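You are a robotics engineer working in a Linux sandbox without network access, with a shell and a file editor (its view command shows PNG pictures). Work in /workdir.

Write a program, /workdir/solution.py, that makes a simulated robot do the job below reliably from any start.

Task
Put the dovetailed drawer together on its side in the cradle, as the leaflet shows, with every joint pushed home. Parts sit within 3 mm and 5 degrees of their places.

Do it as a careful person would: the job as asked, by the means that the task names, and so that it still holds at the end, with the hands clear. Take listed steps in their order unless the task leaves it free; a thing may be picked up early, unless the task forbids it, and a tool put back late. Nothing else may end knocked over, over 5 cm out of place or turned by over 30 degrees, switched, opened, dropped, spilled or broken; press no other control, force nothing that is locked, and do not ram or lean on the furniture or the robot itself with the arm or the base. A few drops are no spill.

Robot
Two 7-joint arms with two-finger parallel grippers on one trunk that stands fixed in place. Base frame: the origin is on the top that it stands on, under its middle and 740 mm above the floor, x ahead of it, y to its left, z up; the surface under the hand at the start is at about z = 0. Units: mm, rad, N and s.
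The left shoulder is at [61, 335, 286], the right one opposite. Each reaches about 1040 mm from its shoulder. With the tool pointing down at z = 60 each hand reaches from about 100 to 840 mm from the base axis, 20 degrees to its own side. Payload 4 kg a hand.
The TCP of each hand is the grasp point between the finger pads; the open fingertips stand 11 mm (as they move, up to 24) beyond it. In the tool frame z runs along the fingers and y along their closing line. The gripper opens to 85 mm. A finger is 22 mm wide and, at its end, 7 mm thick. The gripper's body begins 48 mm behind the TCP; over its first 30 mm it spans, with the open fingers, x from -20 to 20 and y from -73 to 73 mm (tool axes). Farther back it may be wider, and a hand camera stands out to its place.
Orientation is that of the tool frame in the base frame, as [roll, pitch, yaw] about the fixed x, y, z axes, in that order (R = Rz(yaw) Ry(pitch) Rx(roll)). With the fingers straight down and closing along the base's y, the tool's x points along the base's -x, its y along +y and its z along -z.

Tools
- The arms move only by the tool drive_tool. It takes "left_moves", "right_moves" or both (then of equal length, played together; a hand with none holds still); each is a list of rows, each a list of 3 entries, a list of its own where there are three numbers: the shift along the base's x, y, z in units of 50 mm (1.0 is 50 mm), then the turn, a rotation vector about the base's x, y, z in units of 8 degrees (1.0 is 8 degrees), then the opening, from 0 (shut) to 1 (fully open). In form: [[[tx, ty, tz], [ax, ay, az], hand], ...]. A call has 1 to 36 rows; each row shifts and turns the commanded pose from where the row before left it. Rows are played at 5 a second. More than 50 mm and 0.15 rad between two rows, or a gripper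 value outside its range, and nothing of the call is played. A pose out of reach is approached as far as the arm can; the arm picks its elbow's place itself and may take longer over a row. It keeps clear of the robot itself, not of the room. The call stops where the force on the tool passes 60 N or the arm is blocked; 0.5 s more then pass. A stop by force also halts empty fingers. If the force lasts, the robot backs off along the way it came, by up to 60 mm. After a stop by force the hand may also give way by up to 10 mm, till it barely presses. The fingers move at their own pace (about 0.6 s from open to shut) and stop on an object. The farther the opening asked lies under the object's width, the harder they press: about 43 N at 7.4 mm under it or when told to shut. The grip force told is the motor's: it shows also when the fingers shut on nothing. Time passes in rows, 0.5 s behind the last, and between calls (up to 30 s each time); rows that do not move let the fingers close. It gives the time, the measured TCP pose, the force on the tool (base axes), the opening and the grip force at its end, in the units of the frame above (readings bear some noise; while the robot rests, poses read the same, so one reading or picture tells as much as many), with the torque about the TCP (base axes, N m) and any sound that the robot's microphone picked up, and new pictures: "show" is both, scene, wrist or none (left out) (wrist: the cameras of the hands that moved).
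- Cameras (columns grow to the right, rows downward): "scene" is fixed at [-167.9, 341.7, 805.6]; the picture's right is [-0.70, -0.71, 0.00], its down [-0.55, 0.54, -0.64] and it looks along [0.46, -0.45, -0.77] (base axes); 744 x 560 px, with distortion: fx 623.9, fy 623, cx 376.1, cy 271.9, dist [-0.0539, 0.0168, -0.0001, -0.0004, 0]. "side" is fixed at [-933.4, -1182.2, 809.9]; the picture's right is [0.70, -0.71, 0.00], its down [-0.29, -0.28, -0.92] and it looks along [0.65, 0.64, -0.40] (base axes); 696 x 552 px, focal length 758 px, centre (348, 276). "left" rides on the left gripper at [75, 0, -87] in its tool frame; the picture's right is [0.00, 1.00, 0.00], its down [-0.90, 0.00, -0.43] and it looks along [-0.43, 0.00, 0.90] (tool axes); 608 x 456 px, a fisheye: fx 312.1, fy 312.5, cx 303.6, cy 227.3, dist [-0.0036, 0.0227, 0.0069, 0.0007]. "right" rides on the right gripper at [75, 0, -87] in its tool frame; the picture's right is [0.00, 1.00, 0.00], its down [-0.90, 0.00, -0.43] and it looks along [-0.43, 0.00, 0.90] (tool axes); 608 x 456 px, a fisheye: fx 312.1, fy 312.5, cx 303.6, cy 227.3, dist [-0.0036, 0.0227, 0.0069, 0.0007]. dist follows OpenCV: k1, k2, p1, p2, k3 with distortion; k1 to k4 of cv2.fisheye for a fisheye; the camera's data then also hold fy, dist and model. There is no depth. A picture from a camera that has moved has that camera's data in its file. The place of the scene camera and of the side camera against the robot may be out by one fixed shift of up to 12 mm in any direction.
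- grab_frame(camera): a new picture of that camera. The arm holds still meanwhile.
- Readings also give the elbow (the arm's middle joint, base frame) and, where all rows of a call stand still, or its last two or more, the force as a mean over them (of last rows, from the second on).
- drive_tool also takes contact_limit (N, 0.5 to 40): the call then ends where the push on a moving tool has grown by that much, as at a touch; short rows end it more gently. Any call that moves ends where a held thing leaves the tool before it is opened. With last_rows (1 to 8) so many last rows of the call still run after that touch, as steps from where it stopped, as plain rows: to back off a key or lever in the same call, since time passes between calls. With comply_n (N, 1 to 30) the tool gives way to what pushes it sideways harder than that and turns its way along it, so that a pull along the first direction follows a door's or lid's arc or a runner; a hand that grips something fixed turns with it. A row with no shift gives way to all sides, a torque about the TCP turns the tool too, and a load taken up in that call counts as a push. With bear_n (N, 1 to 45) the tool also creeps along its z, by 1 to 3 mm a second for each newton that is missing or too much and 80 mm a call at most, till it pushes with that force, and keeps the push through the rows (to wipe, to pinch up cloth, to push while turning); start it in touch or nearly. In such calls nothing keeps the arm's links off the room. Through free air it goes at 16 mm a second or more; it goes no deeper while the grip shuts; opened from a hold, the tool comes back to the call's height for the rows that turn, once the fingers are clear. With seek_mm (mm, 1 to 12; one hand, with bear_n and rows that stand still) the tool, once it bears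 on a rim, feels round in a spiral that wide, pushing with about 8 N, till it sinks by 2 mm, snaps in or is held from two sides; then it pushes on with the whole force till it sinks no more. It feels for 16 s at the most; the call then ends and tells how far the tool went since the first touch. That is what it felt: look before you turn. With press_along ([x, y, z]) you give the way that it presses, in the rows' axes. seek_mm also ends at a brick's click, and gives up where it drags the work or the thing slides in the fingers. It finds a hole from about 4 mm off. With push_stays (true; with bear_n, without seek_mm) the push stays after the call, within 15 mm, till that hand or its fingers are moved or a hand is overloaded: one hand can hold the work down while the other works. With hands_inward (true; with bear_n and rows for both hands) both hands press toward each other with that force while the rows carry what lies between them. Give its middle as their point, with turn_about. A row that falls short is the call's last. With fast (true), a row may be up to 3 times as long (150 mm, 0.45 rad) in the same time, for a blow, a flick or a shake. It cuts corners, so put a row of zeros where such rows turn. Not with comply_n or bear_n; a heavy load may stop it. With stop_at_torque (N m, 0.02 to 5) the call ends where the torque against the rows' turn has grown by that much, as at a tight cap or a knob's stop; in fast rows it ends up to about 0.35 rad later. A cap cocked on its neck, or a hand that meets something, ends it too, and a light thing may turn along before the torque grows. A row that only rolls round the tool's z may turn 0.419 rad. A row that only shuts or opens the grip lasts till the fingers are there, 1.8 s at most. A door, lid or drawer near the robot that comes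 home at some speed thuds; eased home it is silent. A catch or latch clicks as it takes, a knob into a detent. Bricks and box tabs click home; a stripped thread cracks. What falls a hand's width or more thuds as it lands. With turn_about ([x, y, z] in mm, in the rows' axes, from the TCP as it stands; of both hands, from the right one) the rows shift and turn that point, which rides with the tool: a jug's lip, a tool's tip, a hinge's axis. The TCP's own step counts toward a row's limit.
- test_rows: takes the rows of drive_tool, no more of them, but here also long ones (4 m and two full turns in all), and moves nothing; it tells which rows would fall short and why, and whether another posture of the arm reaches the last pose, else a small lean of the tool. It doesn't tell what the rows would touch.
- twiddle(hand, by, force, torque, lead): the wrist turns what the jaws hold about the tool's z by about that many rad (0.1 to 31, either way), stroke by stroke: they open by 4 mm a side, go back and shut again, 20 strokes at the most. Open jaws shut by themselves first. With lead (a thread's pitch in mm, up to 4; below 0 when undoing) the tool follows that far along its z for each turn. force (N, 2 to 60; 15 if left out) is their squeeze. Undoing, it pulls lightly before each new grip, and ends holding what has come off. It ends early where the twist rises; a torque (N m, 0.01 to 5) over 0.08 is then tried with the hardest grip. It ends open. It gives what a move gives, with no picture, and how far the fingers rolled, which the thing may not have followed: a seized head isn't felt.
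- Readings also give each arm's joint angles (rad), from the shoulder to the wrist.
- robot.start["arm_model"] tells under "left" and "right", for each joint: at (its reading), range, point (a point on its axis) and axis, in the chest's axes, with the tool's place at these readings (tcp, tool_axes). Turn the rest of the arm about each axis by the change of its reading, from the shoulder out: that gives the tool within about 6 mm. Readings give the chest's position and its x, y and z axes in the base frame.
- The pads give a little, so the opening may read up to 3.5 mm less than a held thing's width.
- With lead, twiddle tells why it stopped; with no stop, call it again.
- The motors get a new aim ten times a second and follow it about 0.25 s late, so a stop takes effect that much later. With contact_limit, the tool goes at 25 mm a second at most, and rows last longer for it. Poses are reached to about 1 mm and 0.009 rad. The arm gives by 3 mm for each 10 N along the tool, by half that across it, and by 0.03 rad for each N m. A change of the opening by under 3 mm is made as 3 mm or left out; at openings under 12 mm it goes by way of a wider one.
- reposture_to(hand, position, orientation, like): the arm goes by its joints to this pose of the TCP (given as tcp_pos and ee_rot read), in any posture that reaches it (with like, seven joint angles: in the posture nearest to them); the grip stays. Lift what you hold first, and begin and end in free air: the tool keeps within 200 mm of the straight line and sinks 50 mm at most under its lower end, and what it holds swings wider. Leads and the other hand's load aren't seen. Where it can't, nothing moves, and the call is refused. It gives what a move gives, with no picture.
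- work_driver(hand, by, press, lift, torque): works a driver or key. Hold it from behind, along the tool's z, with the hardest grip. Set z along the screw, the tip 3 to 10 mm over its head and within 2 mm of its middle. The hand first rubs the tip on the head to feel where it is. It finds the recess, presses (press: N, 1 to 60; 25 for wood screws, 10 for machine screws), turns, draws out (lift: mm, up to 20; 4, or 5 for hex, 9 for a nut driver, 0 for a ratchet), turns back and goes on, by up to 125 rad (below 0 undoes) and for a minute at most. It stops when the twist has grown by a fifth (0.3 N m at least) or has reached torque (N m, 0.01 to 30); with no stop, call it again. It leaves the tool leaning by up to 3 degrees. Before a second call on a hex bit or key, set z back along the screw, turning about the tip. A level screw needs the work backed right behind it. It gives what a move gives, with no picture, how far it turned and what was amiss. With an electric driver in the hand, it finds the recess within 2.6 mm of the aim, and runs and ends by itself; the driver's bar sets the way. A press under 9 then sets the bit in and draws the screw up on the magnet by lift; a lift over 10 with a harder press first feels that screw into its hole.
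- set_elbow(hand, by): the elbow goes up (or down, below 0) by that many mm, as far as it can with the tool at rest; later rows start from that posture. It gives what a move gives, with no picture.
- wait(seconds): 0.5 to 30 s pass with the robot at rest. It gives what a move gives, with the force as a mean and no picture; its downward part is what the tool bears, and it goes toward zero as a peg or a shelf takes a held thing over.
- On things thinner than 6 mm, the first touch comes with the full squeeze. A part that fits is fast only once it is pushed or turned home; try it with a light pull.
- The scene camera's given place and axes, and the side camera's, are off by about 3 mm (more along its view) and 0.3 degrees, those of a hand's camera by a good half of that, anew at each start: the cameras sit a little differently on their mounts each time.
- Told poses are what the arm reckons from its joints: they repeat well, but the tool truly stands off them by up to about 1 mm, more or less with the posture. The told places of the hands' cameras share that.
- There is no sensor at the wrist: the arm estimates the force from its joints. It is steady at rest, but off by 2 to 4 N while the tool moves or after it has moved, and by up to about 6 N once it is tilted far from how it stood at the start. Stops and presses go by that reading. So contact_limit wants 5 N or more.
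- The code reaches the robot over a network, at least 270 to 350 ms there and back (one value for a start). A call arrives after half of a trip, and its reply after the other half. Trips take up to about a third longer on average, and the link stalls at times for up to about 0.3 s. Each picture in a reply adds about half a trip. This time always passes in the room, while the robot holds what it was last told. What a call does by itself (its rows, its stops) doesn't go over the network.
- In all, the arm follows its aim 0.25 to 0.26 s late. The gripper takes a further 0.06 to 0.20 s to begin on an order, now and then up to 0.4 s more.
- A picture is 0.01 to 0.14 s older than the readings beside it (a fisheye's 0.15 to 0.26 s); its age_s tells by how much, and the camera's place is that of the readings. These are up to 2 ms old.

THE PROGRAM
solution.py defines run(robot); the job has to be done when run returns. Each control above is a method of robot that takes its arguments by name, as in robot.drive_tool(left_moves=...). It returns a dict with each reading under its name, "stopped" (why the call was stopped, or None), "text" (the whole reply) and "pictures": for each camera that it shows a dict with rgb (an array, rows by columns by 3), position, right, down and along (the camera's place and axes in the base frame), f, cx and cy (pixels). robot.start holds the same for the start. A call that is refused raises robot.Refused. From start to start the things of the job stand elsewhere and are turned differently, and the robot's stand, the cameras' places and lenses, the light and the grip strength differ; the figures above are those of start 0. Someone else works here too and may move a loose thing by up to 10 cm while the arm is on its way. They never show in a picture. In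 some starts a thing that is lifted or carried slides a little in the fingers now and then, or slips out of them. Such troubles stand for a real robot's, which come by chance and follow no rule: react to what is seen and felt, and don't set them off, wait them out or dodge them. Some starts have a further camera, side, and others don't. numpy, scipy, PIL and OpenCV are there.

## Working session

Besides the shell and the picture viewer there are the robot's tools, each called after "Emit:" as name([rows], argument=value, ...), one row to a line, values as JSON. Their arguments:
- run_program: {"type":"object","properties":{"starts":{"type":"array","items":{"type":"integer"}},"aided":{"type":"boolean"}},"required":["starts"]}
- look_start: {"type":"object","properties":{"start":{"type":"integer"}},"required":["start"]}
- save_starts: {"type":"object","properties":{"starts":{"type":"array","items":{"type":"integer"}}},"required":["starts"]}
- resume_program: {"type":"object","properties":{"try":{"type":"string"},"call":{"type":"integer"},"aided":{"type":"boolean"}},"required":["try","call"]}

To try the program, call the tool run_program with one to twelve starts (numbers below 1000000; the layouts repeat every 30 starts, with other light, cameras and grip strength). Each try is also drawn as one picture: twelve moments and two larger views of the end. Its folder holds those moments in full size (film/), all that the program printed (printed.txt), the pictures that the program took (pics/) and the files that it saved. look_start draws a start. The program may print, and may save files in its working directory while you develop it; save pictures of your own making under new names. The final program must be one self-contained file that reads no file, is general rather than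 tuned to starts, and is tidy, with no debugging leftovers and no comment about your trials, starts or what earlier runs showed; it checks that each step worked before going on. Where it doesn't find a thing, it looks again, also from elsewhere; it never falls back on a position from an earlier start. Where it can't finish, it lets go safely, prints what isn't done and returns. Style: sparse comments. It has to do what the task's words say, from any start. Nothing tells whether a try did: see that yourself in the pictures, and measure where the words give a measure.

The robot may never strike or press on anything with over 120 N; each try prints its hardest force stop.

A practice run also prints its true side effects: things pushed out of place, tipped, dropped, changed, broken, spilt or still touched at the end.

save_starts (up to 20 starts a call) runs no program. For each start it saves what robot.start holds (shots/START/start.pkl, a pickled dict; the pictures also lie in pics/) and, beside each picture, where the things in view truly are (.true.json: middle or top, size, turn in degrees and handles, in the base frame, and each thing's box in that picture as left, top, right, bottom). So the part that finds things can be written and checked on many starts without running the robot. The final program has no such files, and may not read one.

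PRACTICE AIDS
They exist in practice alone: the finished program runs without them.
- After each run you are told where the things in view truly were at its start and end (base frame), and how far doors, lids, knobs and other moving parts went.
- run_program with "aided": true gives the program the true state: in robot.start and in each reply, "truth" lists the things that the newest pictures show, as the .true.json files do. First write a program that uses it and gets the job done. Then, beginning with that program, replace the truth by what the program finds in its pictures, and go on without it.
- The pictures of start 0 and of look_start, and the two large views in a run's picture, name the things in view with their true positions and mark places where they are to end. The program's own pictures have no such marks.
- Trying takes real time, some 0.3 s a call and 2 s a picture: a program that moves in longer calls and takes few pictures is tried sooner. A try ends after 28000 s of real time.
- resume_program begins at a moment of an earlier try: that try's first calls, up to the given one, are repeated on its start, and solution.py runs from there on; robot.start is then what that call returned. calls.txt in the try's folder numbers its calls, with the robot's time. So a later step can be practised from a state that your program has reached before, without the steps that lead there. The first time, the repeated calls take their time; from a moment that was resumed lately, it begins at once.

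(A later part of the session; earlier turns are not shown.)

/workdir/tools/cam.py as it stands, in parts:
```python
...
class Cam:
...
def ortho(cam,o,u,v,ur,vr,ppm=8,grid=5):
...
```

```bash
cd /workdir; mkdir -p src; cat > src/a_geom.py <<'E'
"""Assembles the dovetailed drawer on its side in the cradle (mm, rad, N)."""
import itertools

import cv2
import numpy as np
from scipy import ndimage
from scipy.spatial import ConvexHull, cKDTree
from scipy.spatial.transform import Rotation

X, Y, Z = np.eye(3)
DEG = np.pi / 180


# ---------------------------------------------------------------- poses

def unit(v):
    return v / (np.linalg.norm(v, axis=-1, keepdims=True) + 1e-12)


def turn(v):
    return cv2.Rodrigues(np.asarray(v, float))[0]


def turn_of(R):
    return Rotation.from_matrix(R).as_rotvec()


def pose(p=(0, 0, 0), R=np.eye(3)):
    T = np.eye(4)
    T[:3, :3], T[:3, 3] = R, p
    return T


def inv(T):
    return pose(-T[:3, :3].T @ T[:3, 3], T[:3, :3].T)


def apply(T, P):
    return np.asarray(P, float) @ T[:3, :3].T + T[:3, 3]


def twist(x):
    return pose(x[:3], turn(x[3:6]))


def twist_of(T):
    return np.r_[T[:3, 3], turn_of(T[:3, :3])]


def shifted(T, d):
    return pose(d) @ T


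def angle_between(A, B):
    return np.linalg.norm(turn_of(A[:3, :3] @ B[:3, :3].T))


def heading(v):
    return np.arctan2(v[1], v[0])


# ---------------------------------------------------------------- solids

def box(x, y, z):
    return np.array(list(itertools.product(x, y, z)), float)


def prism(outline, z):
    return np.array([(x, y, h) for x, y in outline for h in z], float)


class Solid:
    """A union of convex pieces, each given by its corners."""

    def __init__(self, pieces):
        self.pieces = [np.asarray(p, float) for p in pieces]
        self.hulls = [ConvexHull(p) for p in self.pieces]
        faces = [np.unique(np.round(h.equations, 5), axis=0) for h in self.hulls]
        most = max(map(len, faces))
        self.faces = np.array([np.resize(f, (most, 4)) for f in faces], np.float32)
        self.corners = np.vstack(self.pieces)

    def gaps(self, P):
        """Distance (at least) from each point to the solid; negative inside."""
        P = np.asarray(P, np.float32)
        out = np.full(len(P), np.inf, np.float32)
        for f in self.faces:
            np.minimum(out, (f[:, :3] @ P.T + f[:, 3:]).max(0), out=out)
        return out

    def entry(self, eye, P):
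        """Fraction of the way from the eye to each point at which the solid is met."""
        way = (np.asarray(P) - eye).astype(np.float32).T
        first = np.full(len(P), np.inf, np.float32)
        for f in self.faces:
            rate = f[:, :3] @ way
            rate[np.abs(rate) < 1e-6] = 1e-6
            t = -(f[:, :3] @ eye.astype(np.float32) + f[:, 3])[:, None] / rate
            enter = np.where(rate < 0, t, 0).max(0)
            leave = np.where(rate > 0, t, np.inf).min(0)
            np.minimum(first, np.where(enter < leave, enter, np.inf), out=first)
        return first


class Shape(Solid):
    """A solid with sample points along its true edges and on its skin."""

    def __init__(self, pieces, step=2.0, round_pieces=()):
        super().__init__(list(pieces) + list(round_pieces))
        points, along, line = [], [], []
        for corners, hull in zip(pieces, self.hulls):
            for i, others in enumerate(hull.neighbors):
                for j in others[others > i]:
                    if hull.equations[i, :3] @ hull.equations[j, :3] > 0.999:
                        continue
                    a, b = corners[np.intersect1d(hull.simplices[i], hull.simplices[j])]
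                    length = np.linalg.norm(b - a)
                    if length < 2.4:
                        continue
                    n = max(1, int((length - 1) / (step if length > 20 else 0.75 * step)))
                    s = (0.5 + (length - 1) * (np.arange(n) + 0.5) / n) / length
                    points.append(a + s[:, None] * (b - a))
                    along.append(np.tile(unit(b - a), (n, 1)))
                    line.append(np.full(n, len(line)))
        P, T, line = np.vstack(points), np.vstack(along), np.concatenate(line)
        u = unit(np.cross(T, [0.31, 0.57, 0.76]))
        angles = np.arange(24) * np.pi / 12
        ring = np.cos(angles)[:, None, None] * u + np.sin(angles)[:, None, None] * np.cross(T, u)
        outside = self.gaps((P + 0.1 * ring).reshape(-1, 3)).reshape(24, -1) > 1e-4
        keep = (outside.sum(0) > 2) & (np.abs(outside.sum(0) - 12) > 1)
        for i, j in sorted(cKDTree(np.hstack([P, 9 * np.abs(T)])).query_pairs(0.3 * step)):
            if keep[i] and np.linalg.norm(np.cross(P[j] - P[i], T[i])) < 0.05:
                keep[j] = False
        self.points, self.along, self.line = P[keep], T[keep], line[keep]
        self.outward = unit((ring * outside[..., None]).sum(0))[keep]
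E
cat > src/b_parts.py <<'E'


# ---------------------------------------------------------------- the parts
# Every part's frame is at its middle, with the axes that it has in the finished
# drawer: x toward the bottom panel, y toward the front, z up.

HALF_WIDTH, HALF_LENGTH, BOARD = 28.0, 95.0, 12.0
SHOULDER = HALF_LENGTH - BOARD
INNER_HEIGHT = 96.0
PIN_LENGTH = 11.5
GROOVE, GROOVE_DEPTH = (17.0, 21.6), 4.4
HOUSING, HOUSING_WIDTH = 27.7, 8.6
PLAY, TAPER = 0.3, 2.0
FRONT_PINS = [(-28, -21.9), (-12.0, -5.2), (5.2, 12.0), (21.9, 28)]
BACK_PINS = [(-28, -20.5), (-4.5, 4.5), (20.5, 28)]


def side_pieces():
    low, floor, top = -BOARD / 2, BOARD / 2 - GROOVE_DEPTH, BOARD / 2
    end = SHOULDER - PLAY
    pieces = [box((-HALF_WIDTH, HALF_WIDTH), (-end, end), (low, floor)),
              box((GROOVE[1], HALF_WIDTH), (-end, end), (floor, top))]
    near, far = HOUSING - HOUSING_WIDTH / 2, HOUSING + HOUSING_WIDTH / 2
    for y in ((-end, -far), (-near, near), (far, end)):
        pieces.append(box((-HALF_WIDTH, GROOVE[0]), y, (floor, top)))
    for sign, pins in ((1, FRONT_PINS), (-1, BACK_PINS)):
        pieces.append(box(GROOVE, (sign * (end - 0.8), sign * end), (floor, top)))
        for (_, a), (b, _) in zip(pins, pins[1:]):
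            a, b = a + PLAY, b - PLAY
            pieces.append(prism([(a, sign * end), (b, sign * end), (b + TAPER, sign * HALF_LENGTH),
                                 (a - TAPER, sign * HALF_LENGTH)], (low, top)))
    return pieces


def end_pieces(pins, sign):
    """The front (sign 1) or the back (sign -1)."""
    outer, inner = sign * BOARD / 2, -sign * BOARD / 2
    floor, h = inner + sign * GROOVE_DEPTH, INNER_HEIGHT / 2
    pieces = [box((-HALF_WIDTH, GROOVE[0]), (inner, outer), (-h, h)),
              box(GROOVE, (floor, outer), (-h, h)),
              box((GROOVE[1], HALF_WIDTH), (inner, outer), (-h, h))]
    for a, b in pins:
        narrow = (a + TAPER * (a > -HALF_WIDTH), b - TAPER * (b < HALF_WIDTH))
        outline = [(a, inner), (b, inner), (narrow[1], outer), (narrow[0], outer)]
        pieces += [prism(outline, (up * h, up * (h + PIN_LENGTH - 0.15))) for up in (1, -1)]
    return pieces


def knob_pieces():
    def rings(*profile):
        return np.array([(r * np.cos(a), y, r * np.sin(a)) for y, r in profile for a in np.arange(8) * np.pi / 4])
    return [rings((6, 3.5), (15, 3.5)), rings((14, 4), (18, 9.5), (22, 9.5), (25, 4))]


def cradle_pieces():
    z = -15.0
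    return [box((-45.5, 45.5), (-127, 127), (z, z + 9)),
            box((-40.5, -28.4), (-95.4, 95.4), (z + 9, z + 17)), box((28.4, 40.5), (-95.4, 95.4), (z + 9, z + 17)),
            box((-40.5, 40.5), (-107.5, -95.4), (z + 9, z + 17)), box((-40.5, 40.5), (95.4, 107.5), (z + 9, z + 17))]


SIDE = Shape(side_pieces())
UPPER = Shape([p * (1, 1, -1) for p in side_pieces()])
CRADLE = Shape(side_pieces() + cradle_pieces())
FRONT = Shape(end_pieces(FRONT_PINS, 1), round_pieces=knob_pieces())
BACK = Shape(end_pieces(BACK_PINS, -1))
DIVIDER = Shape([box((-22, 22), (-4, 4), (-51.7, 51.7))])
PANEL = Shape([np.vstack([box((-2, 2), (-86.5, 86.5), (-44, 44)), box((-2, 2), (-78.5, 78.5), (-52, 52))])])
E
cat > src/c_fit.py <<'E'


# ---------------------------------------------------------------- pictures

class View:
    """A picture from a hand's fisheye camera; points are given in the camera's frame."""

    def __init__(self, picture):
        self.rgb = np.asarray(picture["rgb"])[..., :3].astype(np.float32)
        u, _, v = np.linalg.svd(np.array([picture["right"], picture["down"], picture["along"]], float).T)
        self.told = pose(picture["position"], u @ v)
        self.focal = np.array([picture["f"], picture["fy"]])
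        self.centre = np.array([picture["cx"], picture["cy"]])
        self.dist = np.asarray(picture["dist"], float)
        self.size = np.array(self.rgb.shape[1::-1])

    def stretch(self, angle):
        a2, k = angle * angle, self.dist
        return 1 + a2 * (k[0] + a2 * (k[1] + a2 * (k[2] + a2 * k[3])))

    def project(self, P):
        r = np.hypot(P[..., 0], P[..., 1]) + 1e-9
        angle = np.minimum(np.arctan2(r, P[..., 2]), 1.5)
        return P[..., :2] * (angle * self.stretch(angle) / r)[..., None] * self.focal + self.centre

    def rays(self, uv):
        flat = (uv - self.centre) / self.focal
        angle = r = np.linalg.norm(flat, axis=-1, keepdims=True) + 1e-9
        for _ in range(6):
            angle = r / self.stretch(angle)
        return np.concatenate([flat / r * np.sin(angle), np.cos(angle)], -1)

    def shows(self, uv, margin=4):
        inside = ((uv > margin) & (uv < self.size - 1 - margin)).all(-1)
        return inside & (np.linalg.norm((uv - self.centre) / self.focal, axis=-1) < 1.12)


def sample(image, uv):
    flat = uv.reshape(-1, 2).astype(np.float32)
    padded = np.zeros((-(-len(flat) // 512) * 512 or 512, 2), np.float32)
    padded[:len(flat)] = flat
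    out = cv2.remap(image, padded.reshape(-1, 512, 2), None, cv2.INTER_LINEAR, borderMode=cv2.BORDER_REPLICATE)
    return out.reshape(len(padded), -1)[:len(flat)].reshape(uv.shape[:-1] + image.shape[2:])


def visible_edges(view, shape, T, blockers=()):
    """Edge samples of a shape that the camera sees; T and the blockers' poses are in its frame."""
    P = shape.points + 0.12 * shape.outward
    keep = np.flatnonzero(view.shows(view.project(apply(T, P))))
    keep = keep[shape.entry(inv(T)[:3, 3], P[keep]) > 1]
    for solid, S in blockers:
        to_solid = inv(S)
        keep = keep[solid.entry(to_solid[:3, 3], apply(to_solid @ T, P[keep] + 0.5 * shape.outward[keep])) > 1]
    uv = view.project(apply(T, shape.points[keep]))
    step = view.project(apply(T, shape.points[keep] + 0.5 * shape.along[keep])) - uv
    long_enough = np.linalg.norm(step, axis=1) * np.linalg.norm(apply(T, shape.points[keep]), axis=1) > 25
    normal = unit(step)[:, ::-1] * (1, -1)
    return keep[long_enough], uv[long_enough], normal[long_enough]


def crowded(uv, normal, gap=2.2):
    """Which samples have another edge running too close beside them to be told apart."""
    out = np.zeros(len(uv), bool)
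    i, j = cKDTree(uv).query_pairs(4.0, output_type="ndarray").T
    across = np.abs(((uv[j] - uv[i]) * normal[i]).sum(1))
    close = (np.abs((normal[i] * normal[j]).sum(1)) > 0.9) & (across > 0.35) & (across < gap)
    out[i[close]] = out[j[close]] = True
    return out


def find_edges(view, uv, normal, reach):
    """Offset along each normal to the likeliest colour step, and how clear that step is."""
    s = np.arange(-np.ceil(2 * reach) - 2, np.ceil(2 * reach) + 2.1, 0.5)
    tangent = normal[:, ::-1] * (1, -1)
    lines = uv[:, None] + s[None, :, None] * normal[:, None]
    colour = sum(sample(view.rgb, lines + t * tangent[:, None]) for t in (-1.2, 0, 1.2)) / 3
    slope = np.linalg.norm(ndimage.gaussian_filter1d(colour, 1.3, axis=1, order=1), axis=2) * 2
    contrast = slope / (colour.mean(2) + 45)
    peak = np.zeros(slope.shape, bool)
    peak[:, 2:-2] = ((slope[:, 1:-1] >= slope[:, :-2]) & (slope[:, 1:-1] > slope[:, 2:]))[:, 1:-1]
    clear = np.clip((contrast - 0.025) / 0.09, 0, 1)
    best = np.clip((peak * clear * (1 + np.minimum(contrast, 0.5)) * np.exp(-0.5 * (s / reach) ** 2)).argmax(1), 1, len(s) - 2)
    n = np.arange(len(uv))
    a, b, c = slope[n, best - 1], slope[n, best], slope[n, best + 1]
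    offset = s[best] + 0.25 * np.clip((a - c) / np.minimum(a - 2 * b + c, -1e-6), -1, 1)
    return offset, (peak * clear)[n, best]


class Fit:
    """Moves parameters until the edges of shapes lie on the edges in the pictures.

    layout(x) lists (view, shape, pose in the camera's frame, blockers); spread is each
    parameter's prior deviation about zero.
    """

    def __init__(self, layout, spread, reaches=(5, 3.5, 2.5, 1.8, 1.2, 1.0, 1.0), start=None):
        spread = np.asarray(spread, float)
        x = np.zeros(len(spread)) if start is None else np.array(start, float)
        delta = np.minimum(spread * 1e-2, 1e-3)
        for reach in reaches:
            self.matches = []
            for view, shape, T, blockers in layout(x):
                index, uv, normal = visible_edges(view, shape, T, blockers)
                offset, clear = find_edges(view, uv, normal, reach)
                weight = clear * np.where(crowded(uv, normal), 0.15, 1)
                # errors along one edge go together, so long edges count less for each sample
                weight /= np.sqrt(1 + np.bincount(shape.line[index], minlength=1)[shape.line[index]] / 6)
                self.matches.append((index, uv + offset[:, None] * normal, normal, weight, clear))
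            weight = np.concatenate([m[3] for m in self.matches])
            r = self.residuals(layout(x))
            J = np.array([(self.residuals(layout(x + d)) - r) / d.sum() for d in np.diag(delta)]).T
            noise, step = max(0.45, 0.45 * reach), np.zeros(len(x))
            for _ in range(4):
                w = weight / noise ** 2 / (1 + ((r + J @ step) / (1.3 * noise)) ** 2) ** 2
                H = (J.T * w) @ J + np.diag(spread ** -2.0)
                step = -np.linalg.solve(H, (J.T * w) @ r + x / spread ** 2)
            x = x + step
        self.x, self.covariance = x, np.linalg.inv(H)
        self.errors = self.residuals(layout(x))
        hit = np.concatenate([np.minimum(1, 2 * m[4]) for m in self.matches]) * np.exp(-0.5 * (self.errors / 0.9) ** 2)
        self.hits = np.split(hit, np.cumsum([len(m[0]) for m in self.matches])[:-1])
        self.count = len(hit)
        self.quality = hit.sum() / (len(hit) + 10)

    def residuals(self, placed):
        return np.concatenate([((view.project(apply(T, shape.points[index])) - target) * normal).sum(1)
                               for (view, shape, T, _), (index, target, normal, *_) in zip(placed, self.matches)])
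E
cat > tools/dbg.py <<'E'
import numpy as np, cv2
from PIL import Image
def overlay(S,fit,layout,scale=3,crop=True,gamma=0.8,views=None):
    placed=layout(fit.x); out={}
    for (view,shape,T,_),m,h in zip(placed,fit.matches,fit.hits):
        if id(view) not in out:
            out[id(view)]=[cv2.resize((255*(view.rgb/255)**gamma).astype(np.uint8),None,fx=scale,fy=scale,interpolation=cv2.INTER_CUBIC),[]]
        im,pts=out[id(view)]
        uv=view.project(S.apply(T,shape.points[m[0]])); pts.append(uv)
        for p,hh in zip(uv,h):
            cv2.circle(im,tuple(int(round(c*16)) for c in (p+0.5)*scale-0.5),int(16*max(1,scale/3)),(0,160,255) if hh>0.5 else (255,0,0),-1,cv2.LINE_AA,4)
    ims=[]
    for im,pts in out.values():
        P=np.vstack(pts)
        if crop and len(P):
            a=np.maximum(0,(P.min(0)-12)*scale).astype(int); b=((P.max(0)+12)*scale).astype(int); im=im[a[1]:b[1],a[0]:b[0]]
        ims.append(im)
    return ims
def sheet(ims,out,width=1800):
    x=y=h=0; pos=[]
    for i in ims:
        if x+i.shape[1]>width and x: x=0;y+=h+4;h=0
        pos.append((x,y)); x+=i.shape[1]+4; h=max(h,i.shape[0])
    W=Image.new('RGB',(max(p[0]+i.shape[1] for p,i in zip(pos,ims)),y+h))
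    for p,i in zip(pos,ims): W.paste(Image.fromarray(i),p)
    W.save(out)
def edge_table(S,fits,shape,minn=8):
    "mean offset (mm, along the direction in which the edge can be seen to move) per edge"
    rows={}
    for fit,layout in fits:
        errs=np.split(fit.errors,np.cumsum([len(m[0]) for m in fit.matches])[:-1])
        for (view,sh,T,_),m,e in zip(layout(fit.x),fit.matches,errs):
            if sh is not shape: continue
            P=sh.points[m[0]]; uv=view.project(S.apply(T,P))
            G=np.array([((view.project(S.apply(T,P+0.01*a))-uv)*m[2]).sum(1)/0.01 for a in np.eye(3)]).T
            cr=S.crowded(uv,m[2])
            for k,g,ee,w,c in zip(m[0],G,e,m[4],cr):
                if w>0.3 and abs(ee)<2.5 and not c: rows.setdefault(sh.line[k],[]).append((*g,-ee))
    for l,r in sorted(rows.items()):
        r=np.array(r)
        if len(r)<minn: continue
        P=shape.points[shape.line==l]; t=shape.along[shape.line==l][0]
        ax=[a for a in range(3) if abs(t[a])<0.5]; a=max(ax,key=lambda a:np.abs(r[:,a]).mean())
        d=r[:,3]/np.where(np.abs(r[:,a])>0.3,r[:,a],np.nan)
        print(l,'mid',np.round(P.mean(0),1),'dir','xyz'[np.argmax(np.abs(t))],'n',len(r),'d'+'xyz'[a],'%.2f +- %.2f'%(np.nanmedian(d),np.nanstd(d)))
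E
cat > tools/t1.py <<'E'
import sys,pickle,time; sys.path[:0]=['tools','tmp']
open('tmp/S.py','w').write(''.join(open(f'src/{n}.py').read() for n in ['a_geom','b_parts','c_fit']))
t=time.time()
import S; from S import *; from dbg import *
print(time.time()-t,len(CRADLE.points))
np.set_printoptions(precision=3,suppress=True,linewidth=200)
shots=pickle.load(open('runs/003_start0/shots.pkl','rb'))
fits=[];ims=[]
for k in [0,1,2,3,4,5,6,7]:
    v=View(shots[k][4]); T0=pose([220,-80,15])
    lay=lambda x,v=v:[(v,SIDE,inv(v.told)@T0@twist(x),[(Solid_cr,inv(v.told)@T0@twist(x))])]
    Solid_cr=Solid(cradle_pieces())
    t=time.time(); f=Fit(lay,[3,3,3,.01,.01,.01]); print(k,f.x[:3],f.x[3:]*1000,f.quality,f.count,np.sqrt(np.diag(f.covariance))[:3],time.time()-t)
    fits.append((f,lay))
    if k in(1,2,5,6): ims+=overlay(S,f,lay,2)
edge_table(S,fits,SIDE,20)
sheet(ims,'tmp/a.png')
E
python3 tools/t1.py
```

```text
0.6178934574127197 3104
0 [0.656 0.787 1.227] [ 5.694  9.805 -0.452] 0.8299029808639877 715 [0.152 0.092 0.282] 0.03609752655029297
1 [0.747 0.461 0.968] [9.079 6.098 0.451] 0.8600384145781784 715 [0.048 0.053 0.088] 0.03088998794555664
2 [0.92  0.402 0.139] [ 1.06  -0.395 -3.833] 0.8521082249159707 713 [0.043 0.038 0.075] 0.033653974533081055
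3 [0.82  1.009 0.74 ] [ 9.778 -0.123  0.272] 0.7793763091830157 715 [0.046 0.039 0.079] 0.04064774513244629
4 [0.687 0.67  1.168] [ 5.601  3.056 -1.07 ] 0.8205268649565816 715 [0.088 0.091 0.24 ] 0.046309471130371094
5 [-0.197  1.917  0.497] [ 5.629 -2.268 -5.939] 0.7302424014437823 459 [0.04  0.06  0.177] 0.034221649169921875
6 [-0.414  1.813  0.362] [ 7.901  5.141 -3.297] 0.791795381328306 717 [0.03  0.038 0.081] 0.04583430290222168
7 [1.155 0.396 0.008] [-1.222 -6.243 -1.456] 0.7128466160558071 715 [0.111 0.138 0.375] 0.043787240982055664
10 mid [-28.    0.    1.6] dir y n 41 dx 0.06 +- 0.22
12 mid [21.6  0.   1.6] dir y n 246 dx 0.06 +- 0.14
20 mid [28.  0.  6.] dir y n 570 dx 0.07 +- 0.24
22 mid [21.6  0.   6. ] dir y n 246 dx -0.37 +- 0.12
25 mid [ -5.5 -32.    1.6] dir x n 22 dy -0.71 +- 0.07
30 mid [-10.7 -82.7   6. ] dir x n 63 dy -0.23 +- 0.14
32 mid [ 17.  -57.4   6. ] dir y n 144 dx -0.39 +- 0.32
34 mid [-28.  -57.4   6. ] dir y n 162 dx 0.00 +- 0.10
35 mid [ -5.5 -32.    6. ] dir x n 55 dy -0.02 +- 0.14
37 mid [-5.5 23.4  1.6] dir x n 22 dy -0.01 +- 0.07
38 mid [ -5.5 -23.4   1.6] dir x n 44 dy -0.03 +- 0.10
42 mid [ -5.5 -23.4   6. ] dir x n 163 dy -0.24 +- 0.32
44 mid [17. -0.  6.] dir y n 154 dx -0.27 +- 0.23
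46 mid [-28.  -0.   6.] dir y n 167 dx -0.05 +- 0.10
47 mid [-5.5 23.4  6. ] dir x n 106 dy 0.17 +- 0.37
50 mid [-5.5 32.   1.6] dir x n 44 dy 0.62 +- 0.07
54 mid [-5.5 32.   6. ] dir x n 65 dy 0.13 +- 0.12
56 mid [17.  57.4  6. ] dir y n 167 dx -0.36 +- 0.20
58 mid [-28.   57.4   6. ] dir y n 184 dx -0.01 +- 0.13
59 mid [-6.5 82.7  6. ] dir x n 80 dy 0.16 +- 0.35
69 mid [-22.6  88.9   6. ] dir y n 53 dx 0.01 +- 0.20
73 mid [-17.  95.   6.] dir x n 39 dy -0.21 +- 0.44
77 mid [-11.3  88.9   6. ] dir y n 49 dx 0.13 +- 0.17
81 mid [-5.9 88.9  6. ] dir y n 51 dx 0.33 +- 0.19
85 mid [ 0. 95.  6.] dir x n 39 dy -0.24 +- 0.43
89 mid [ 5.9 88.9  6. ] dir y n 43 dx -0.07 +- 0.15
93 mid [11.3 88.9  6. ] dir y n 50 dx 0.05 +- 0.23
97 mid [17. 95.  6.] dir x n 28 dy -0.27 +- 0.53
101 mid [22.6 88.9  6. ] dir y n 46 dx 0.27 +- 0.16
116 mid [-22.2 -95.   -0. ] dir z n 37 dx 0.31 +- 1.45
118 mid [-21.2 -88.9   6. ] dir y n 49 dx 0.13 +- 0.16
120 mid [-12.5 -95.    6. ] dir x n 82 dy 0.14 +- 0.18
123 mid [ -3.8 -88.9   6. ] dir y n 49 dx 0.00 +- 0.14
128 mid [  2.8 -95.   -0. ] dir z n 39 dy 0.36 +- 1.57
130 mid [  3.8 -88.9   6. ] dir y n 49 dx 0.16 +- 0.15
132 mid [ 12.5 -95.    6. ] dir x n 82 dy 0.04 +- 0.17
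135 mid [ 21.2 -88.9   6. ] dir y n 46 dx 0.02 +- 0.18
```

View /workdir/tmp/a.png

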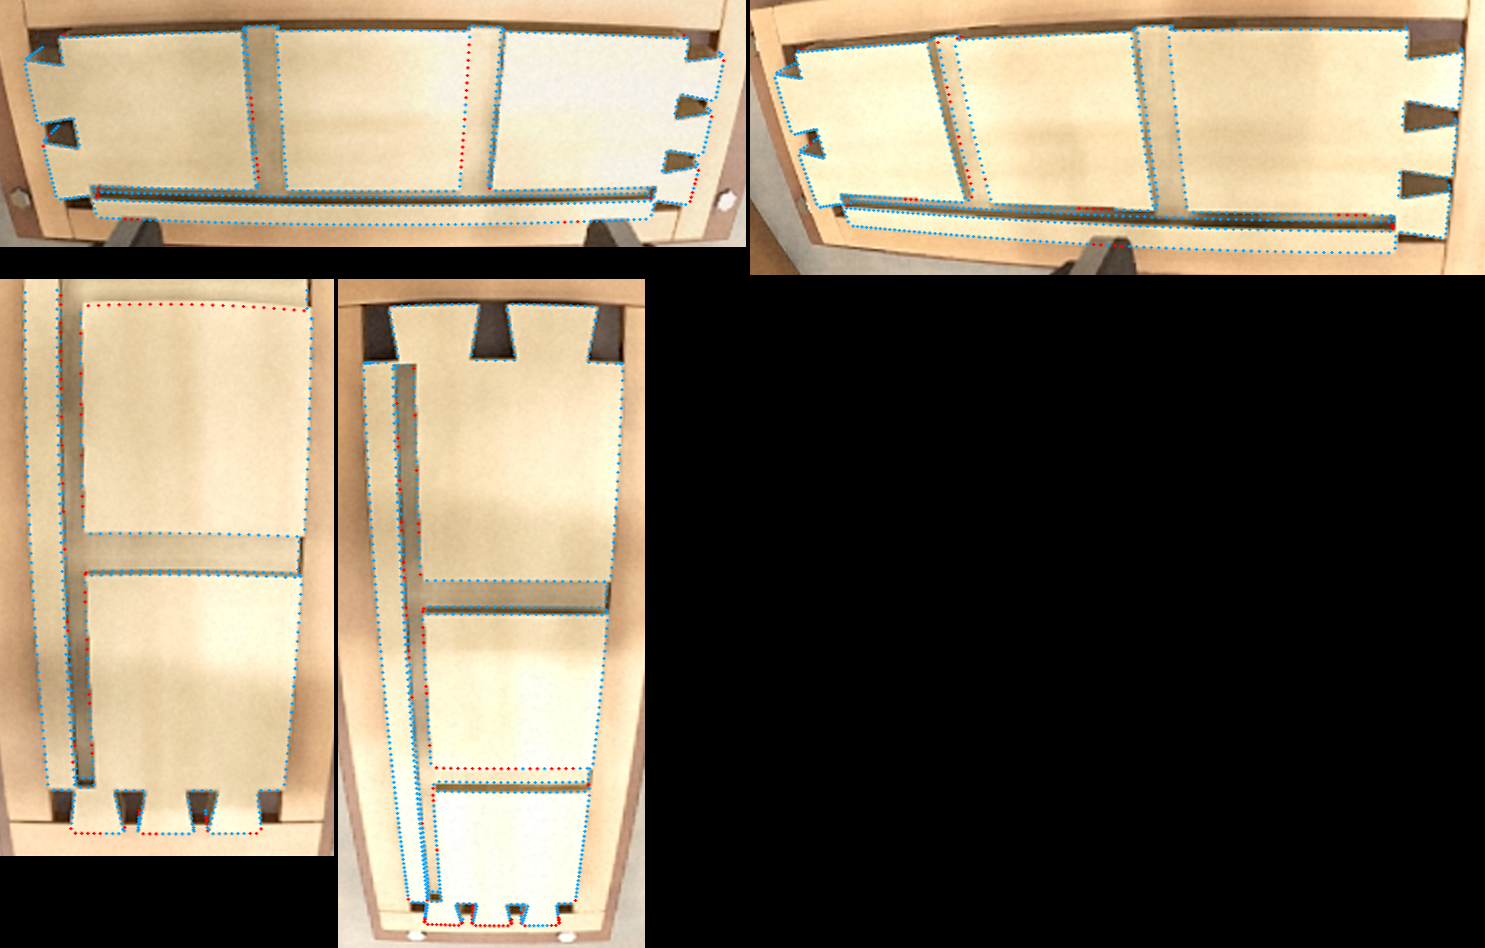

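```bash
cd /workdir; sed -i 's/^GROOVE, GROOVE_DEPTH = .*/GROOVE, GROOVE_DEPTH = (16.7, 21.3), 4.3/' src/b_parts.py
cat > tools/load.py <<'E'
import sys,pickle,time,glob,json; sys.path[:0]=['/workdir/tools','/workdir/tmp']
open('/workdir/tmp/S.py','w').write(''.join(open(f).read() for f in sorted(glob.glob('/workdir/src/*.py'))))
import S; from S import *; from dbg import *
np.set_printoptions(precision=2,suppress=True,linewidth=200)
E
cat > tools/t1.py <<'E'
from load import *
from cam import Cam,ortho
s3=pickle.load(open('runs/003_start0/shots.pkl','rb'))
s4=pickle.load(open('runs/004_start0/shots.pkl','rb'))
def multi(shots,shape,T0,each=[1,1,1,.004,.004,.004],sp=[3,3,3,.03,.03,.03]):
    vs=[View(s[4]) for s in shots]
    lay=lambda x:[(v,shape,inv(v.told@twist(x[6+6*i:12+6*i]))@T0@twist(x),[]) for i,v in enumerate(vs)]
    f=Fit(lay,sp+each*len(vs)); print(f.x[:3],f.x[3:6]*1000,f.quality,f.count)
    return f,lay
ims=[]
print('cradle'); f,l=multi([s3[k] for k in(1,2,3,5,6,8)],CRADLE,pose([220,-80,15]))
import io,contextlib
b=io.StringIO()
with contextlib.redirect_stdout(b): edge_table(S,[(f,l)],CRADLE,25)
print('\n'.join(x for x in b.getvalue().split('\n') if x and int(x.split()[0])>135))
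ims+=overlay(S,f,l,1.5)[:1]
n=np.array([np.cos(49*DEG),np.sin(49*DEG),0]); Tf=pose(np.array([370,121,59.5])+9.5*n,turn(Z*139*DEG))
print('front'); f,l=multi([s3[k] for k in(11,12,13)]+[s4[0],s4[1],s4[7]],FRONT,Tf); ims+=overlay(S,f,l,3); edge_table(S,[(f,l)],FRONT,22)
print('back'); f,l=multi([s3[k] for k in(14,15,16,12)]+[s4[7]],BACK,pose([241,146,67.5],turn(Z*93*DEG))); ims+=overlay(S,f,l,3); edge_table(S,[(f,l)],BACK,22)
print('div'); f,l=multi([s3[k] for k in(14,15,16,0)]+[s4[7]],DIVIDER,pose([191,143,60],turn(Z*93*DEG))); ims+=overlay(S,f,l,3); edge_table(S,[(f,l)],DIVIDER,12)
print('panel'); f,l=multi([s3[k] for k in(7,8,9,10,4)],PANEL,pose([256,-271,60],turn(Z*-70*DEG)@turn(Y*-3*DEG))); ims+=overlay(S,f,l,2); edge_table(S,[(f,l)],PANEL,12)
sheet(ims,'tmp/a.png')
E
python3 tools/t1.py
```

```text
cradle
[0.41 1.11 0.41] [-0.06 -0.68 -3.01] 0.6801253571302088 9146
136 mid [-45.5  -0.  -15. ] dir y n 239 dx 0.07 +- 0.60
142 mid [   0. -127.   -6.] dir x n 75 dy 0.15 +- 0.45
144 mid [45.5 -0.  -6. ] dir y n 172 dx 1.07 +- 0.69
146 mid [-45.5  -0.   -6. ] dir y n 385 dx -0.29 +- 0.65
147 mid [  0. 127.  -6.] dir x n 102 dz -0.73 +- 0.63
148 mid [-40.5  -0.   -6. ] dir y n 359 dx 0.21 +- 0.52
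156 mid [-28.4  -0.    2. ] dir y n 111 dx -0.18 +- 0.64
158 mid [-40.5  -0.    2. ] dir y n 509 dx -0.31 +- 0.44
168 mid [40.5 -0.   2. ] dir y n 455 dx -0.05 +- 0.28
170 mid [28.4 -0.   2. ] dir y n 47 dx -0.53 +- 0.57
174 mid [   0.  -107.5   -6. ] dir x n 40 dy 0.93 +- 0.10
178 mid [   0.  -107.5    2. ] dir x n 177 dy -0.04 +- 1.07
180 mid [  40.5 -101.5    2. ] dir y n 33 dx -0.07 +- 0.11
182 mid [ -40.5 -101.5    2. ] dir y n 25 dx -0.04 +- 0.57
190 mid [ 0.  95.4  2. ] dir x n 39 dy 0.02 +- 0.73
192 mid [ 40.5 101.4   2. ] dir y n 33 dx -0.02 +- 0.15
194 mid [-40.5 101.4   2. ] dir y n 32 dx -0.17 +- 0.39
195 mid [  0.  107.5   2. ] dir x n 239 dy -0.63 +- 0.86
front
[-1.34 -0.25 -2.04] [1.94 0.81 1.14] 0.8673807813870202 2155
1 mid [ -3.7   6.  -48. ] dir x n 30 dy 0.07 +- 0.22
6 mid [-3.4 -6.  48. ] dir x n 33 dy 0.03 +- 0.20
9 mid [-28.   6.  -0.] dir z n 144 dx 0.08 +- 0.15
11 mid [-3.7  6.  48. ] dir x n 55 dy -0.10 +- 0.24
28 mid [28. -6. -0.] dir z n 235 dy 0.14 +- 0.22
31 mid [28.  6. -0.] dir z n 224 dy -0.16 +- 0.23
39 mid [-21.9  -6.   53.7] dir z n 34 dy 0.06 +- 0.13
40 mid [-23.9   6.   53.7] dir z n 35 dy 0.00 +- 0.66
41 mid [-22.9  -0.   59.4] dir y n 38 dx 0.03 +- 0.41
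42 mid [-22.9  -0.   48. ] dir y n 33 dx -0.17 +- 0.12
46 mid [-28.   -0.   59.4] dir y n 41 dx -0.09 +- 0.15
47 mid [-28.    6.   53.7] dir z n 24 dy 0.05 +- 0.13
63 mid [-5.2 -6.  53.7] dir z n 30 dy -0.11 +- 0.24
65 mid [-6.2 -0.  48. ] dir y n 34 dx 0.13 +- 0.23
67 mid [-6.2 -0.  59.4] dir y n 38 dx 0.34 +- 0.21
68 mid [-7.2  6.  53.7] dir z n 23 dy -0.10 +- 0.22
69 mid [-11.   -0.   59.4] dir y n 38 dx -0.20 +- 0.30
87 mid [12.  -6.  53.7] dir z n 35 dy -0.09 +- 0.20
89 mid [11. -0. 48.] dir y n 42 dx 0.03 +- 0.15
91 mid [11.  -0.  59.4] dir y n 41 dx 0.20 +- 0.20
92 mid [10.   6.  53.7] dir z n 26 dy 0.02 +- 0.55
93 mid [ 6.2 -0.  59.4] dir y n 35 dx -0.28 +- 0.36
115 mid [28.  -0.  59.4] dir y n 34 dx -0.06 +- 0.19
116 mid [28.   6.  53.7] dir z n 31 dy 0.02 +- 0.38
117 mid [22.9 -0.  59.4] dir y n 41 dx 0.03 +- 0.32
123 mid [ 28.   -6.  -53.7] dir z n 22 dy 0.03 +- 0.08
127 mid [ 28.   -0.  -59.4] dir y n 24 dx 0.08 +- 0.09
back
[-0.75 -1.18 -2.44] [2.85 2.2  0.92] 0.7785471957913918 1821
4 mid [16.7  6.  -0. ] dir z n 73 dx -0.21 +- 0.25
5 mid [-28.   6.  -0.] dir z n 170 dx 0.03 +- 0.34
6 mid [-3.1  6.  48. ] dir x n 50 dy -0.03 +- 0.17
9 mid [-28.  -6.  -0.] dir z n 91 dy -0.10 +- 0.29
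11 mid [-3.9 -6.  48. ] dir x n 64 dy -0.03 +- 0.18
28 mid [28.  6. -0.] dir z n 115 dx -0.00 +- 0.24
31 mid [28. -6. -0.] dir z n 92 dy -0.02 +- 0.12
36 mid [-28.    6.   53.7] dir z n 24 dx -0.17 +- 0.09
41 mid [-21.5   0.   59.4] dir y n 27 dx 0.18 +- 0.15
46 mid [-28.    0.   59.4] dir y n 34 dx 0.05 +- 0.21
60 mid [-4.5  6.  53.7] dir z n 22 dx -0.36 +- 0.17
61 mid [ 0.   6.  59.4] dir x n 24 dy 0.06 +- 0.33
67 mid [ 3.5  0.  59.4] dir y n 27 dx 0.15 +- 0.14
69 mid [-3.5  0.  59.4] dir y n 33 dx -0.23 +- 0.23
91 mid [28.   0.  59.4] dir y n 34 dx 0.01 +- 0.10
93 mid [21.5  0.  59.4] dir y n 25 dx -0.08 +- 0.28
div
[-0.57 -1.07 -1.47] [ 5.05  0.92 -2.48] 0.7142557680813382 938
1 mid [  0.    4.  -51.7] dir x n 25 dy 0.03 +- 0.70
2 mid [  0.   -4.  -51.7] dir x n 19 dy 1.78 +- 0.85
4 mid [22. -4. -0.] dir z n 90 dy 0.00 +- 0.55
5 mid [-22.  -4.  -0.] dir z n 130 dy -0.02 +- 0.71
6 mid [ 0.  -4.  51.7] dir x n 98 dy 0.05 +- 0.30
7 mid [22.  4. -0.] dir z n 144 dx -0.01 +- 0.99
8 mid [22.   0.  51.7] dir y n 16 dx 0.19 +- 0.25
9 mid [-22.   4.  -0.] dir z n 112 dx 0.03 +- 1.06
10 mid [-22.    0.   51.7] dir y n 19 dx 0.03 +- 0.22
11 mid [ 0.   4.  51.7] dir x n 105 dy -0.05 +- 0.51
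panel
[-0.04  1.69 -2.42] [ 2.85 -3.03 -7.65] 0.7119259901482644 1842
0 mid [ -2.  -86.5  -0. ] dir z n 128 dy -0.03 +- 0.44
3 mid [  2.  -86.5  -0. ] dir z n 34 dx -0.04 +- 0.92
4 mid [ -2.  -82.5 -48. ] dir y n 16 dx 0.90 +- 1.21
7 mid [ -2.   0. -52.] dir y n 106 dx 0.10 +- 0.92
9 mid [  2.   0. -52.] dir y n 53 dx -0.47 +- 1.30
10 mid [-2.  0. 52.] dir y n 359 dx -0.13 +- 0.45
13 mid [ 2.  0. 52.] dir y n 370 dx 0.11 +- 0.51
14 mid [ -2.  -82.5  48. ] dir y n 28 dx 0.51 +- 1.13
15 mid [  2.  -82.5  48. ] dir y n 29 dx -0.22 +- 1.20
17 mid [ 2.  86.5 -0. ] dir z n 54 dx 0.10 +- 0.69
19 mid [ -2.   82.5 -48. ] dir y n 14 dx 0.57 +- 0.88
21 mid [-2.  86.5 -0. ] dir z n 116 dx -0.32 +- 0.46
```

View /workdir/tmp/a.png

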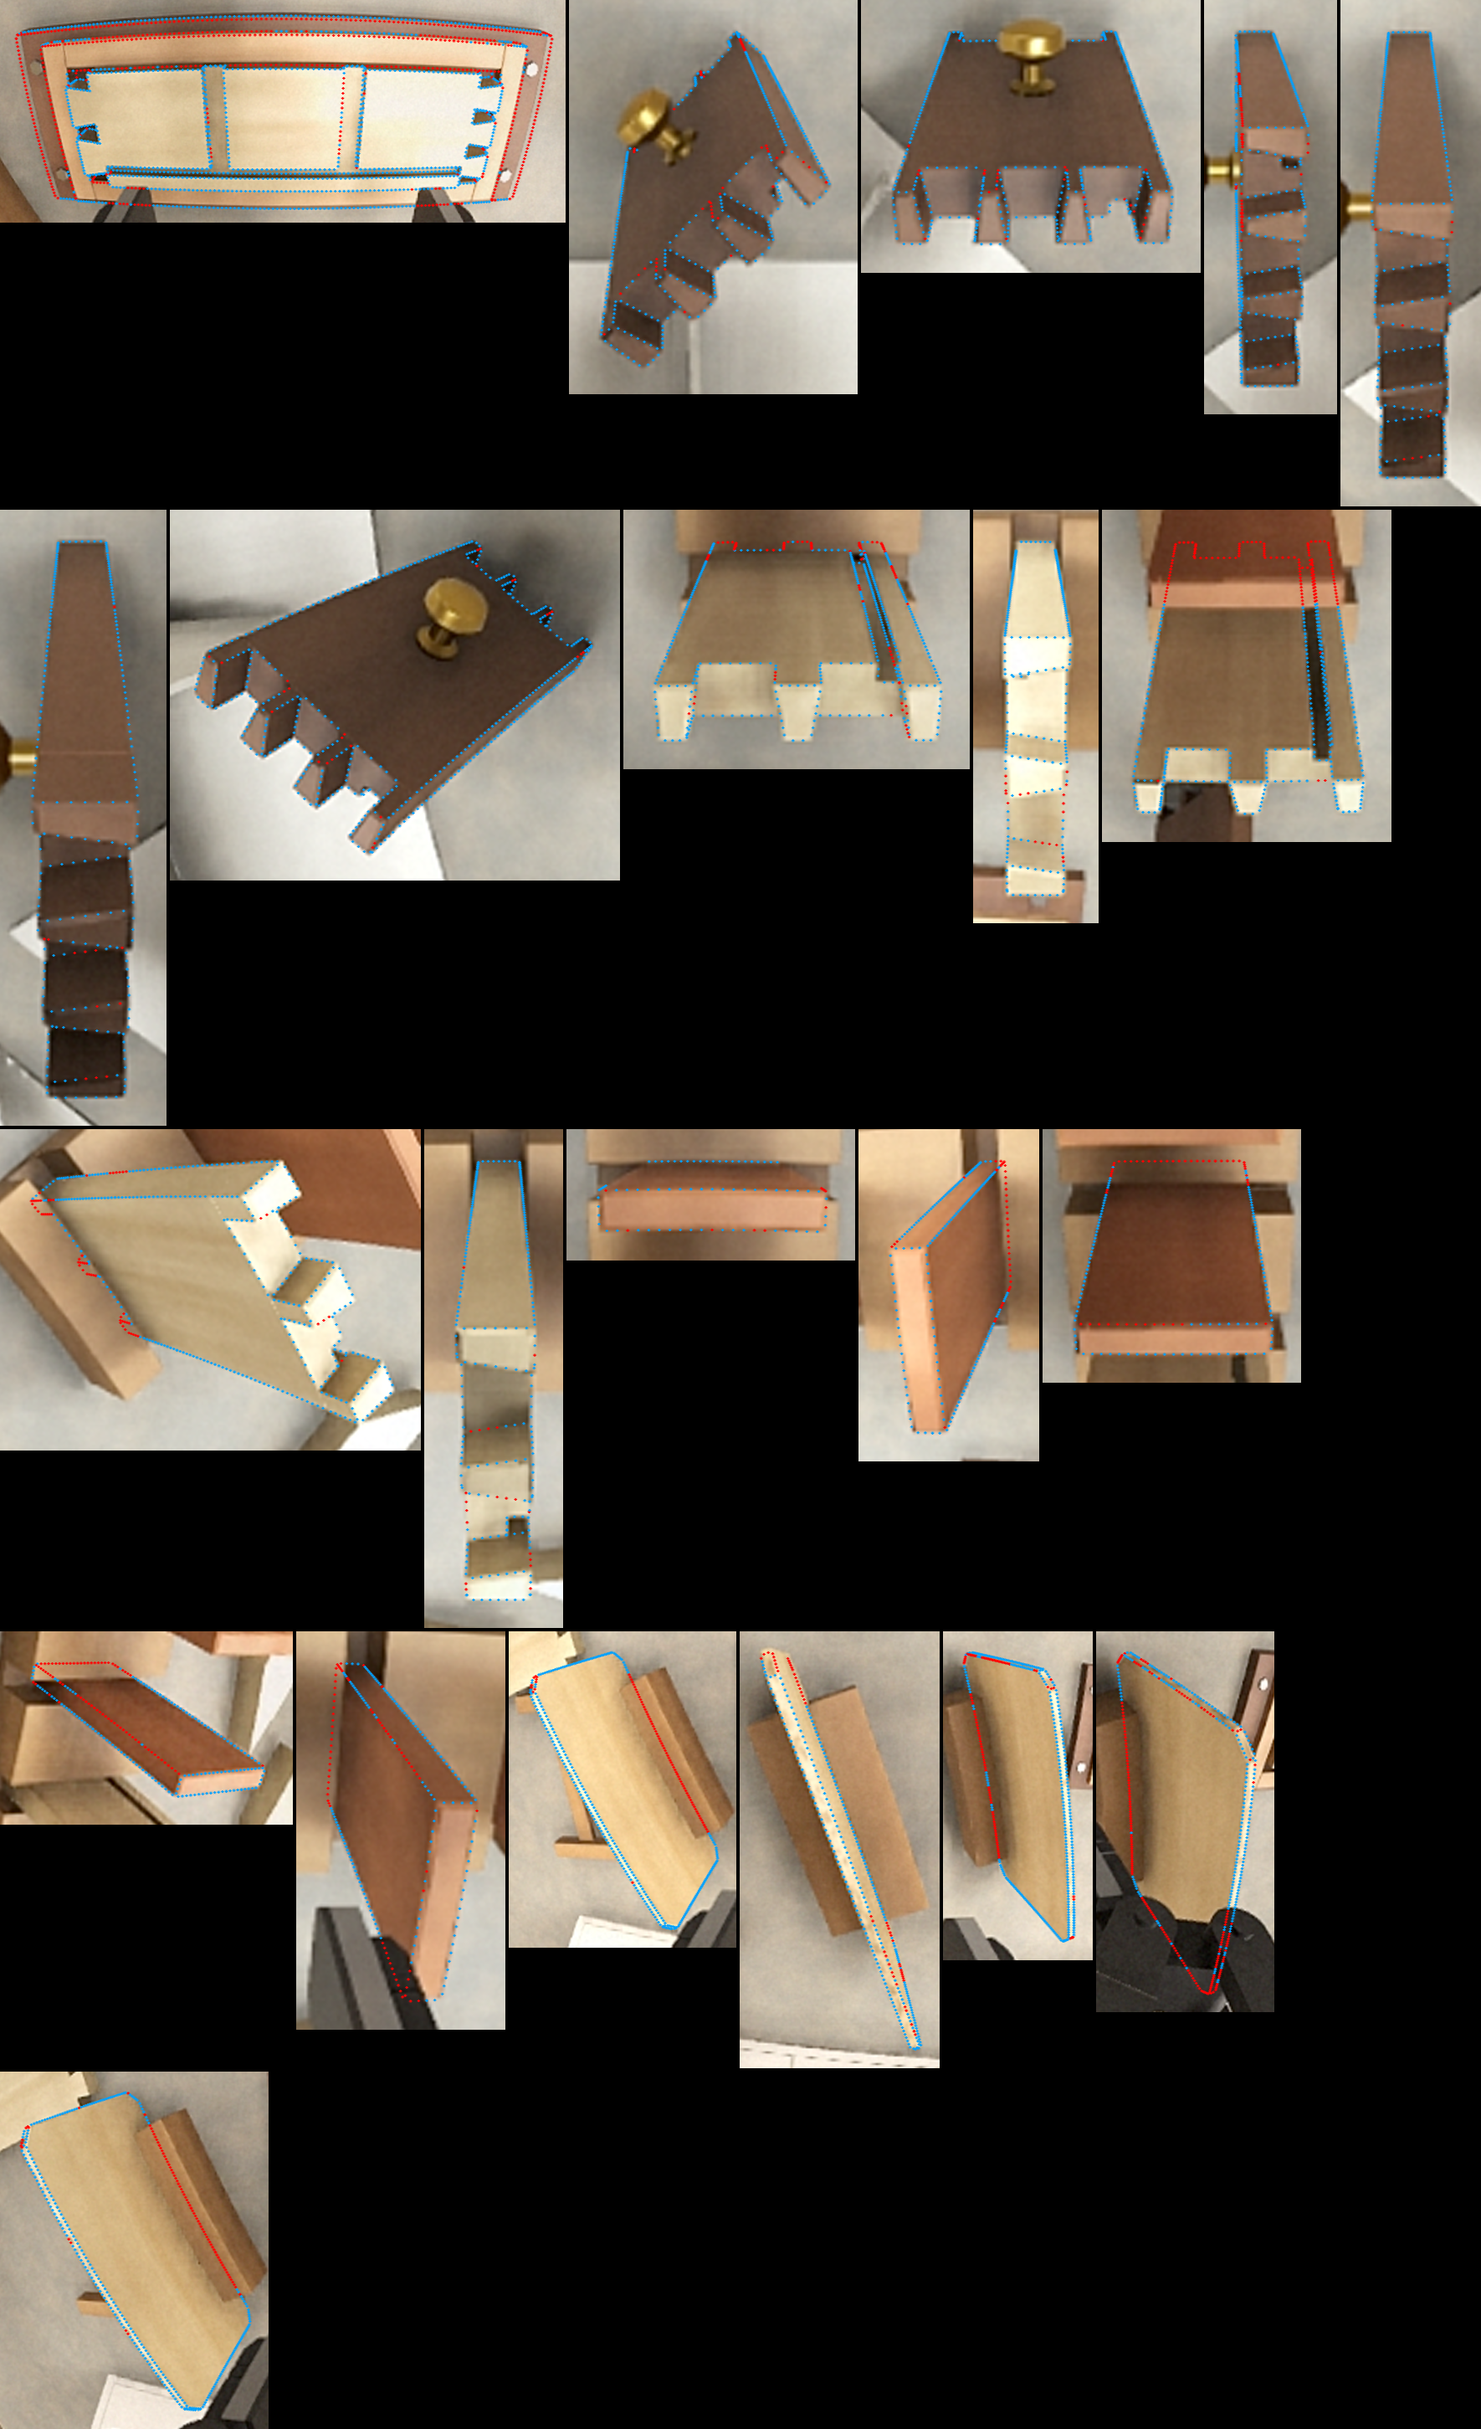

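```bash
cd /workdir; cat > tools/t2.py <<'E'
from load import *
from cam import Cam,ortho
acc=[];off=[]
for s in range(30):
    st=pickle.load(open(f'shots/{s}/start.pkl','rb'))
    for h in('left','right'):
        T=pose(st[h+'_tcp_pos'],Rotation.from_euler('xyz',st[h+'_ee_rot']).as_matrix())
        v=View(st['pictures'][h]); M=inv(T)@v.told
        off.append(np.r_[M[:3,3],1000*turn_of(M[:3,:3]),v.focal,v.centre,v.dist*100,st[h+'_grip_width']])
        c=Cam(st['pictures'][h]); c.rgb=(255*(c.rgb/255.)**0.5).astype(np.uint8)
        acc.append(ortho(c,apply(T,[11,0,0]),T[:3,1],-T[:3,2],(20,80),(-20,50),ppm=8))
off=np.array(off); print(off[:8]); print(off.mean(0)); print(off.std(0))
s4=pickle.load(open('runs/004_start0/shots.pkl','rb'))
ex=[]
for k in (7,2):
    T=pose(s4[k][2],s4[k][3]); c=Cam(s4[k][4]); c.rgb=(255*(c.rgb/255.)**0.5).astype(np.uint8)
    ex.append(ortho(c,apply(T,[11,0,0]),T[:3,1],-T[:3,2],(-10,50),(-30,40),ppm=8))
sheet([acc[0],acc[3],acc[8],np.mean(acc,0).astype(np.uint8)]+ex,'tmp/a.png',1500)
E
python3 tools/t2.py
```

```text
[[  75.03   -0.54  -87.65 -348.73 -348.45 1542.99  312.1   312.5   303.6   227.3    -0.36    2.27    0.69    0.07   85.3 ]
 [  75.83    0.33  -87.75 -350.32 -348.43 1542.53  312.1   312.5   303.6   227.3    -0.36    2.27    0.69    0.07   85.3 ]
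 [  75.53   -0.1   -87.55 -349.7  -348.33 1540.83  312.1   312.5   303.6   227.3    -0.36    2.27    0.69    0.07   85.3 ]
 [  74.81    0.69  -87.58 -350.31 -349.   1541.46  312.1   312.5   303.6   227.3    -0.36    2.27    0.69    0.07   85.3 ]
 [  75.63   -0.1   -87.45 -349.33 -349.24 1542.01  312.1   312.5   303.6   227.3    -0.36    2.27    0.69    0.07   85.2 ]
 [  74.92    0.67  -87.75 -349.42 -350.34 1540.46  312.1   312.5   303.6   227.3    -0.36    2.27    0.69    0.07   85.2 ]
 [  75.68    0.72  -87.55 -349.91 -349.21 1543.1   312.1   312.5   303.6   227.3    -0.36    2.27    0.69    0.07   85.2 ]
 [  74.6    -0.12  -87.8  -349.92 -348.1  1544.61  312.1   312.5   303.6   227.3    -0.36    2.27    0.69    0.07   85.2 ]]
[  75.11   -0.02  -87.63 -349.02 -348.83 1542.72  312.1   312.5   303.6   227.3    -0.36    2.27    0.69    0.07   85.21]
[0.52 0.51 0.2  1.27 1.01 1.03 0.   0.   0.   0.   0.   0.   0.   0.   0.09]
```

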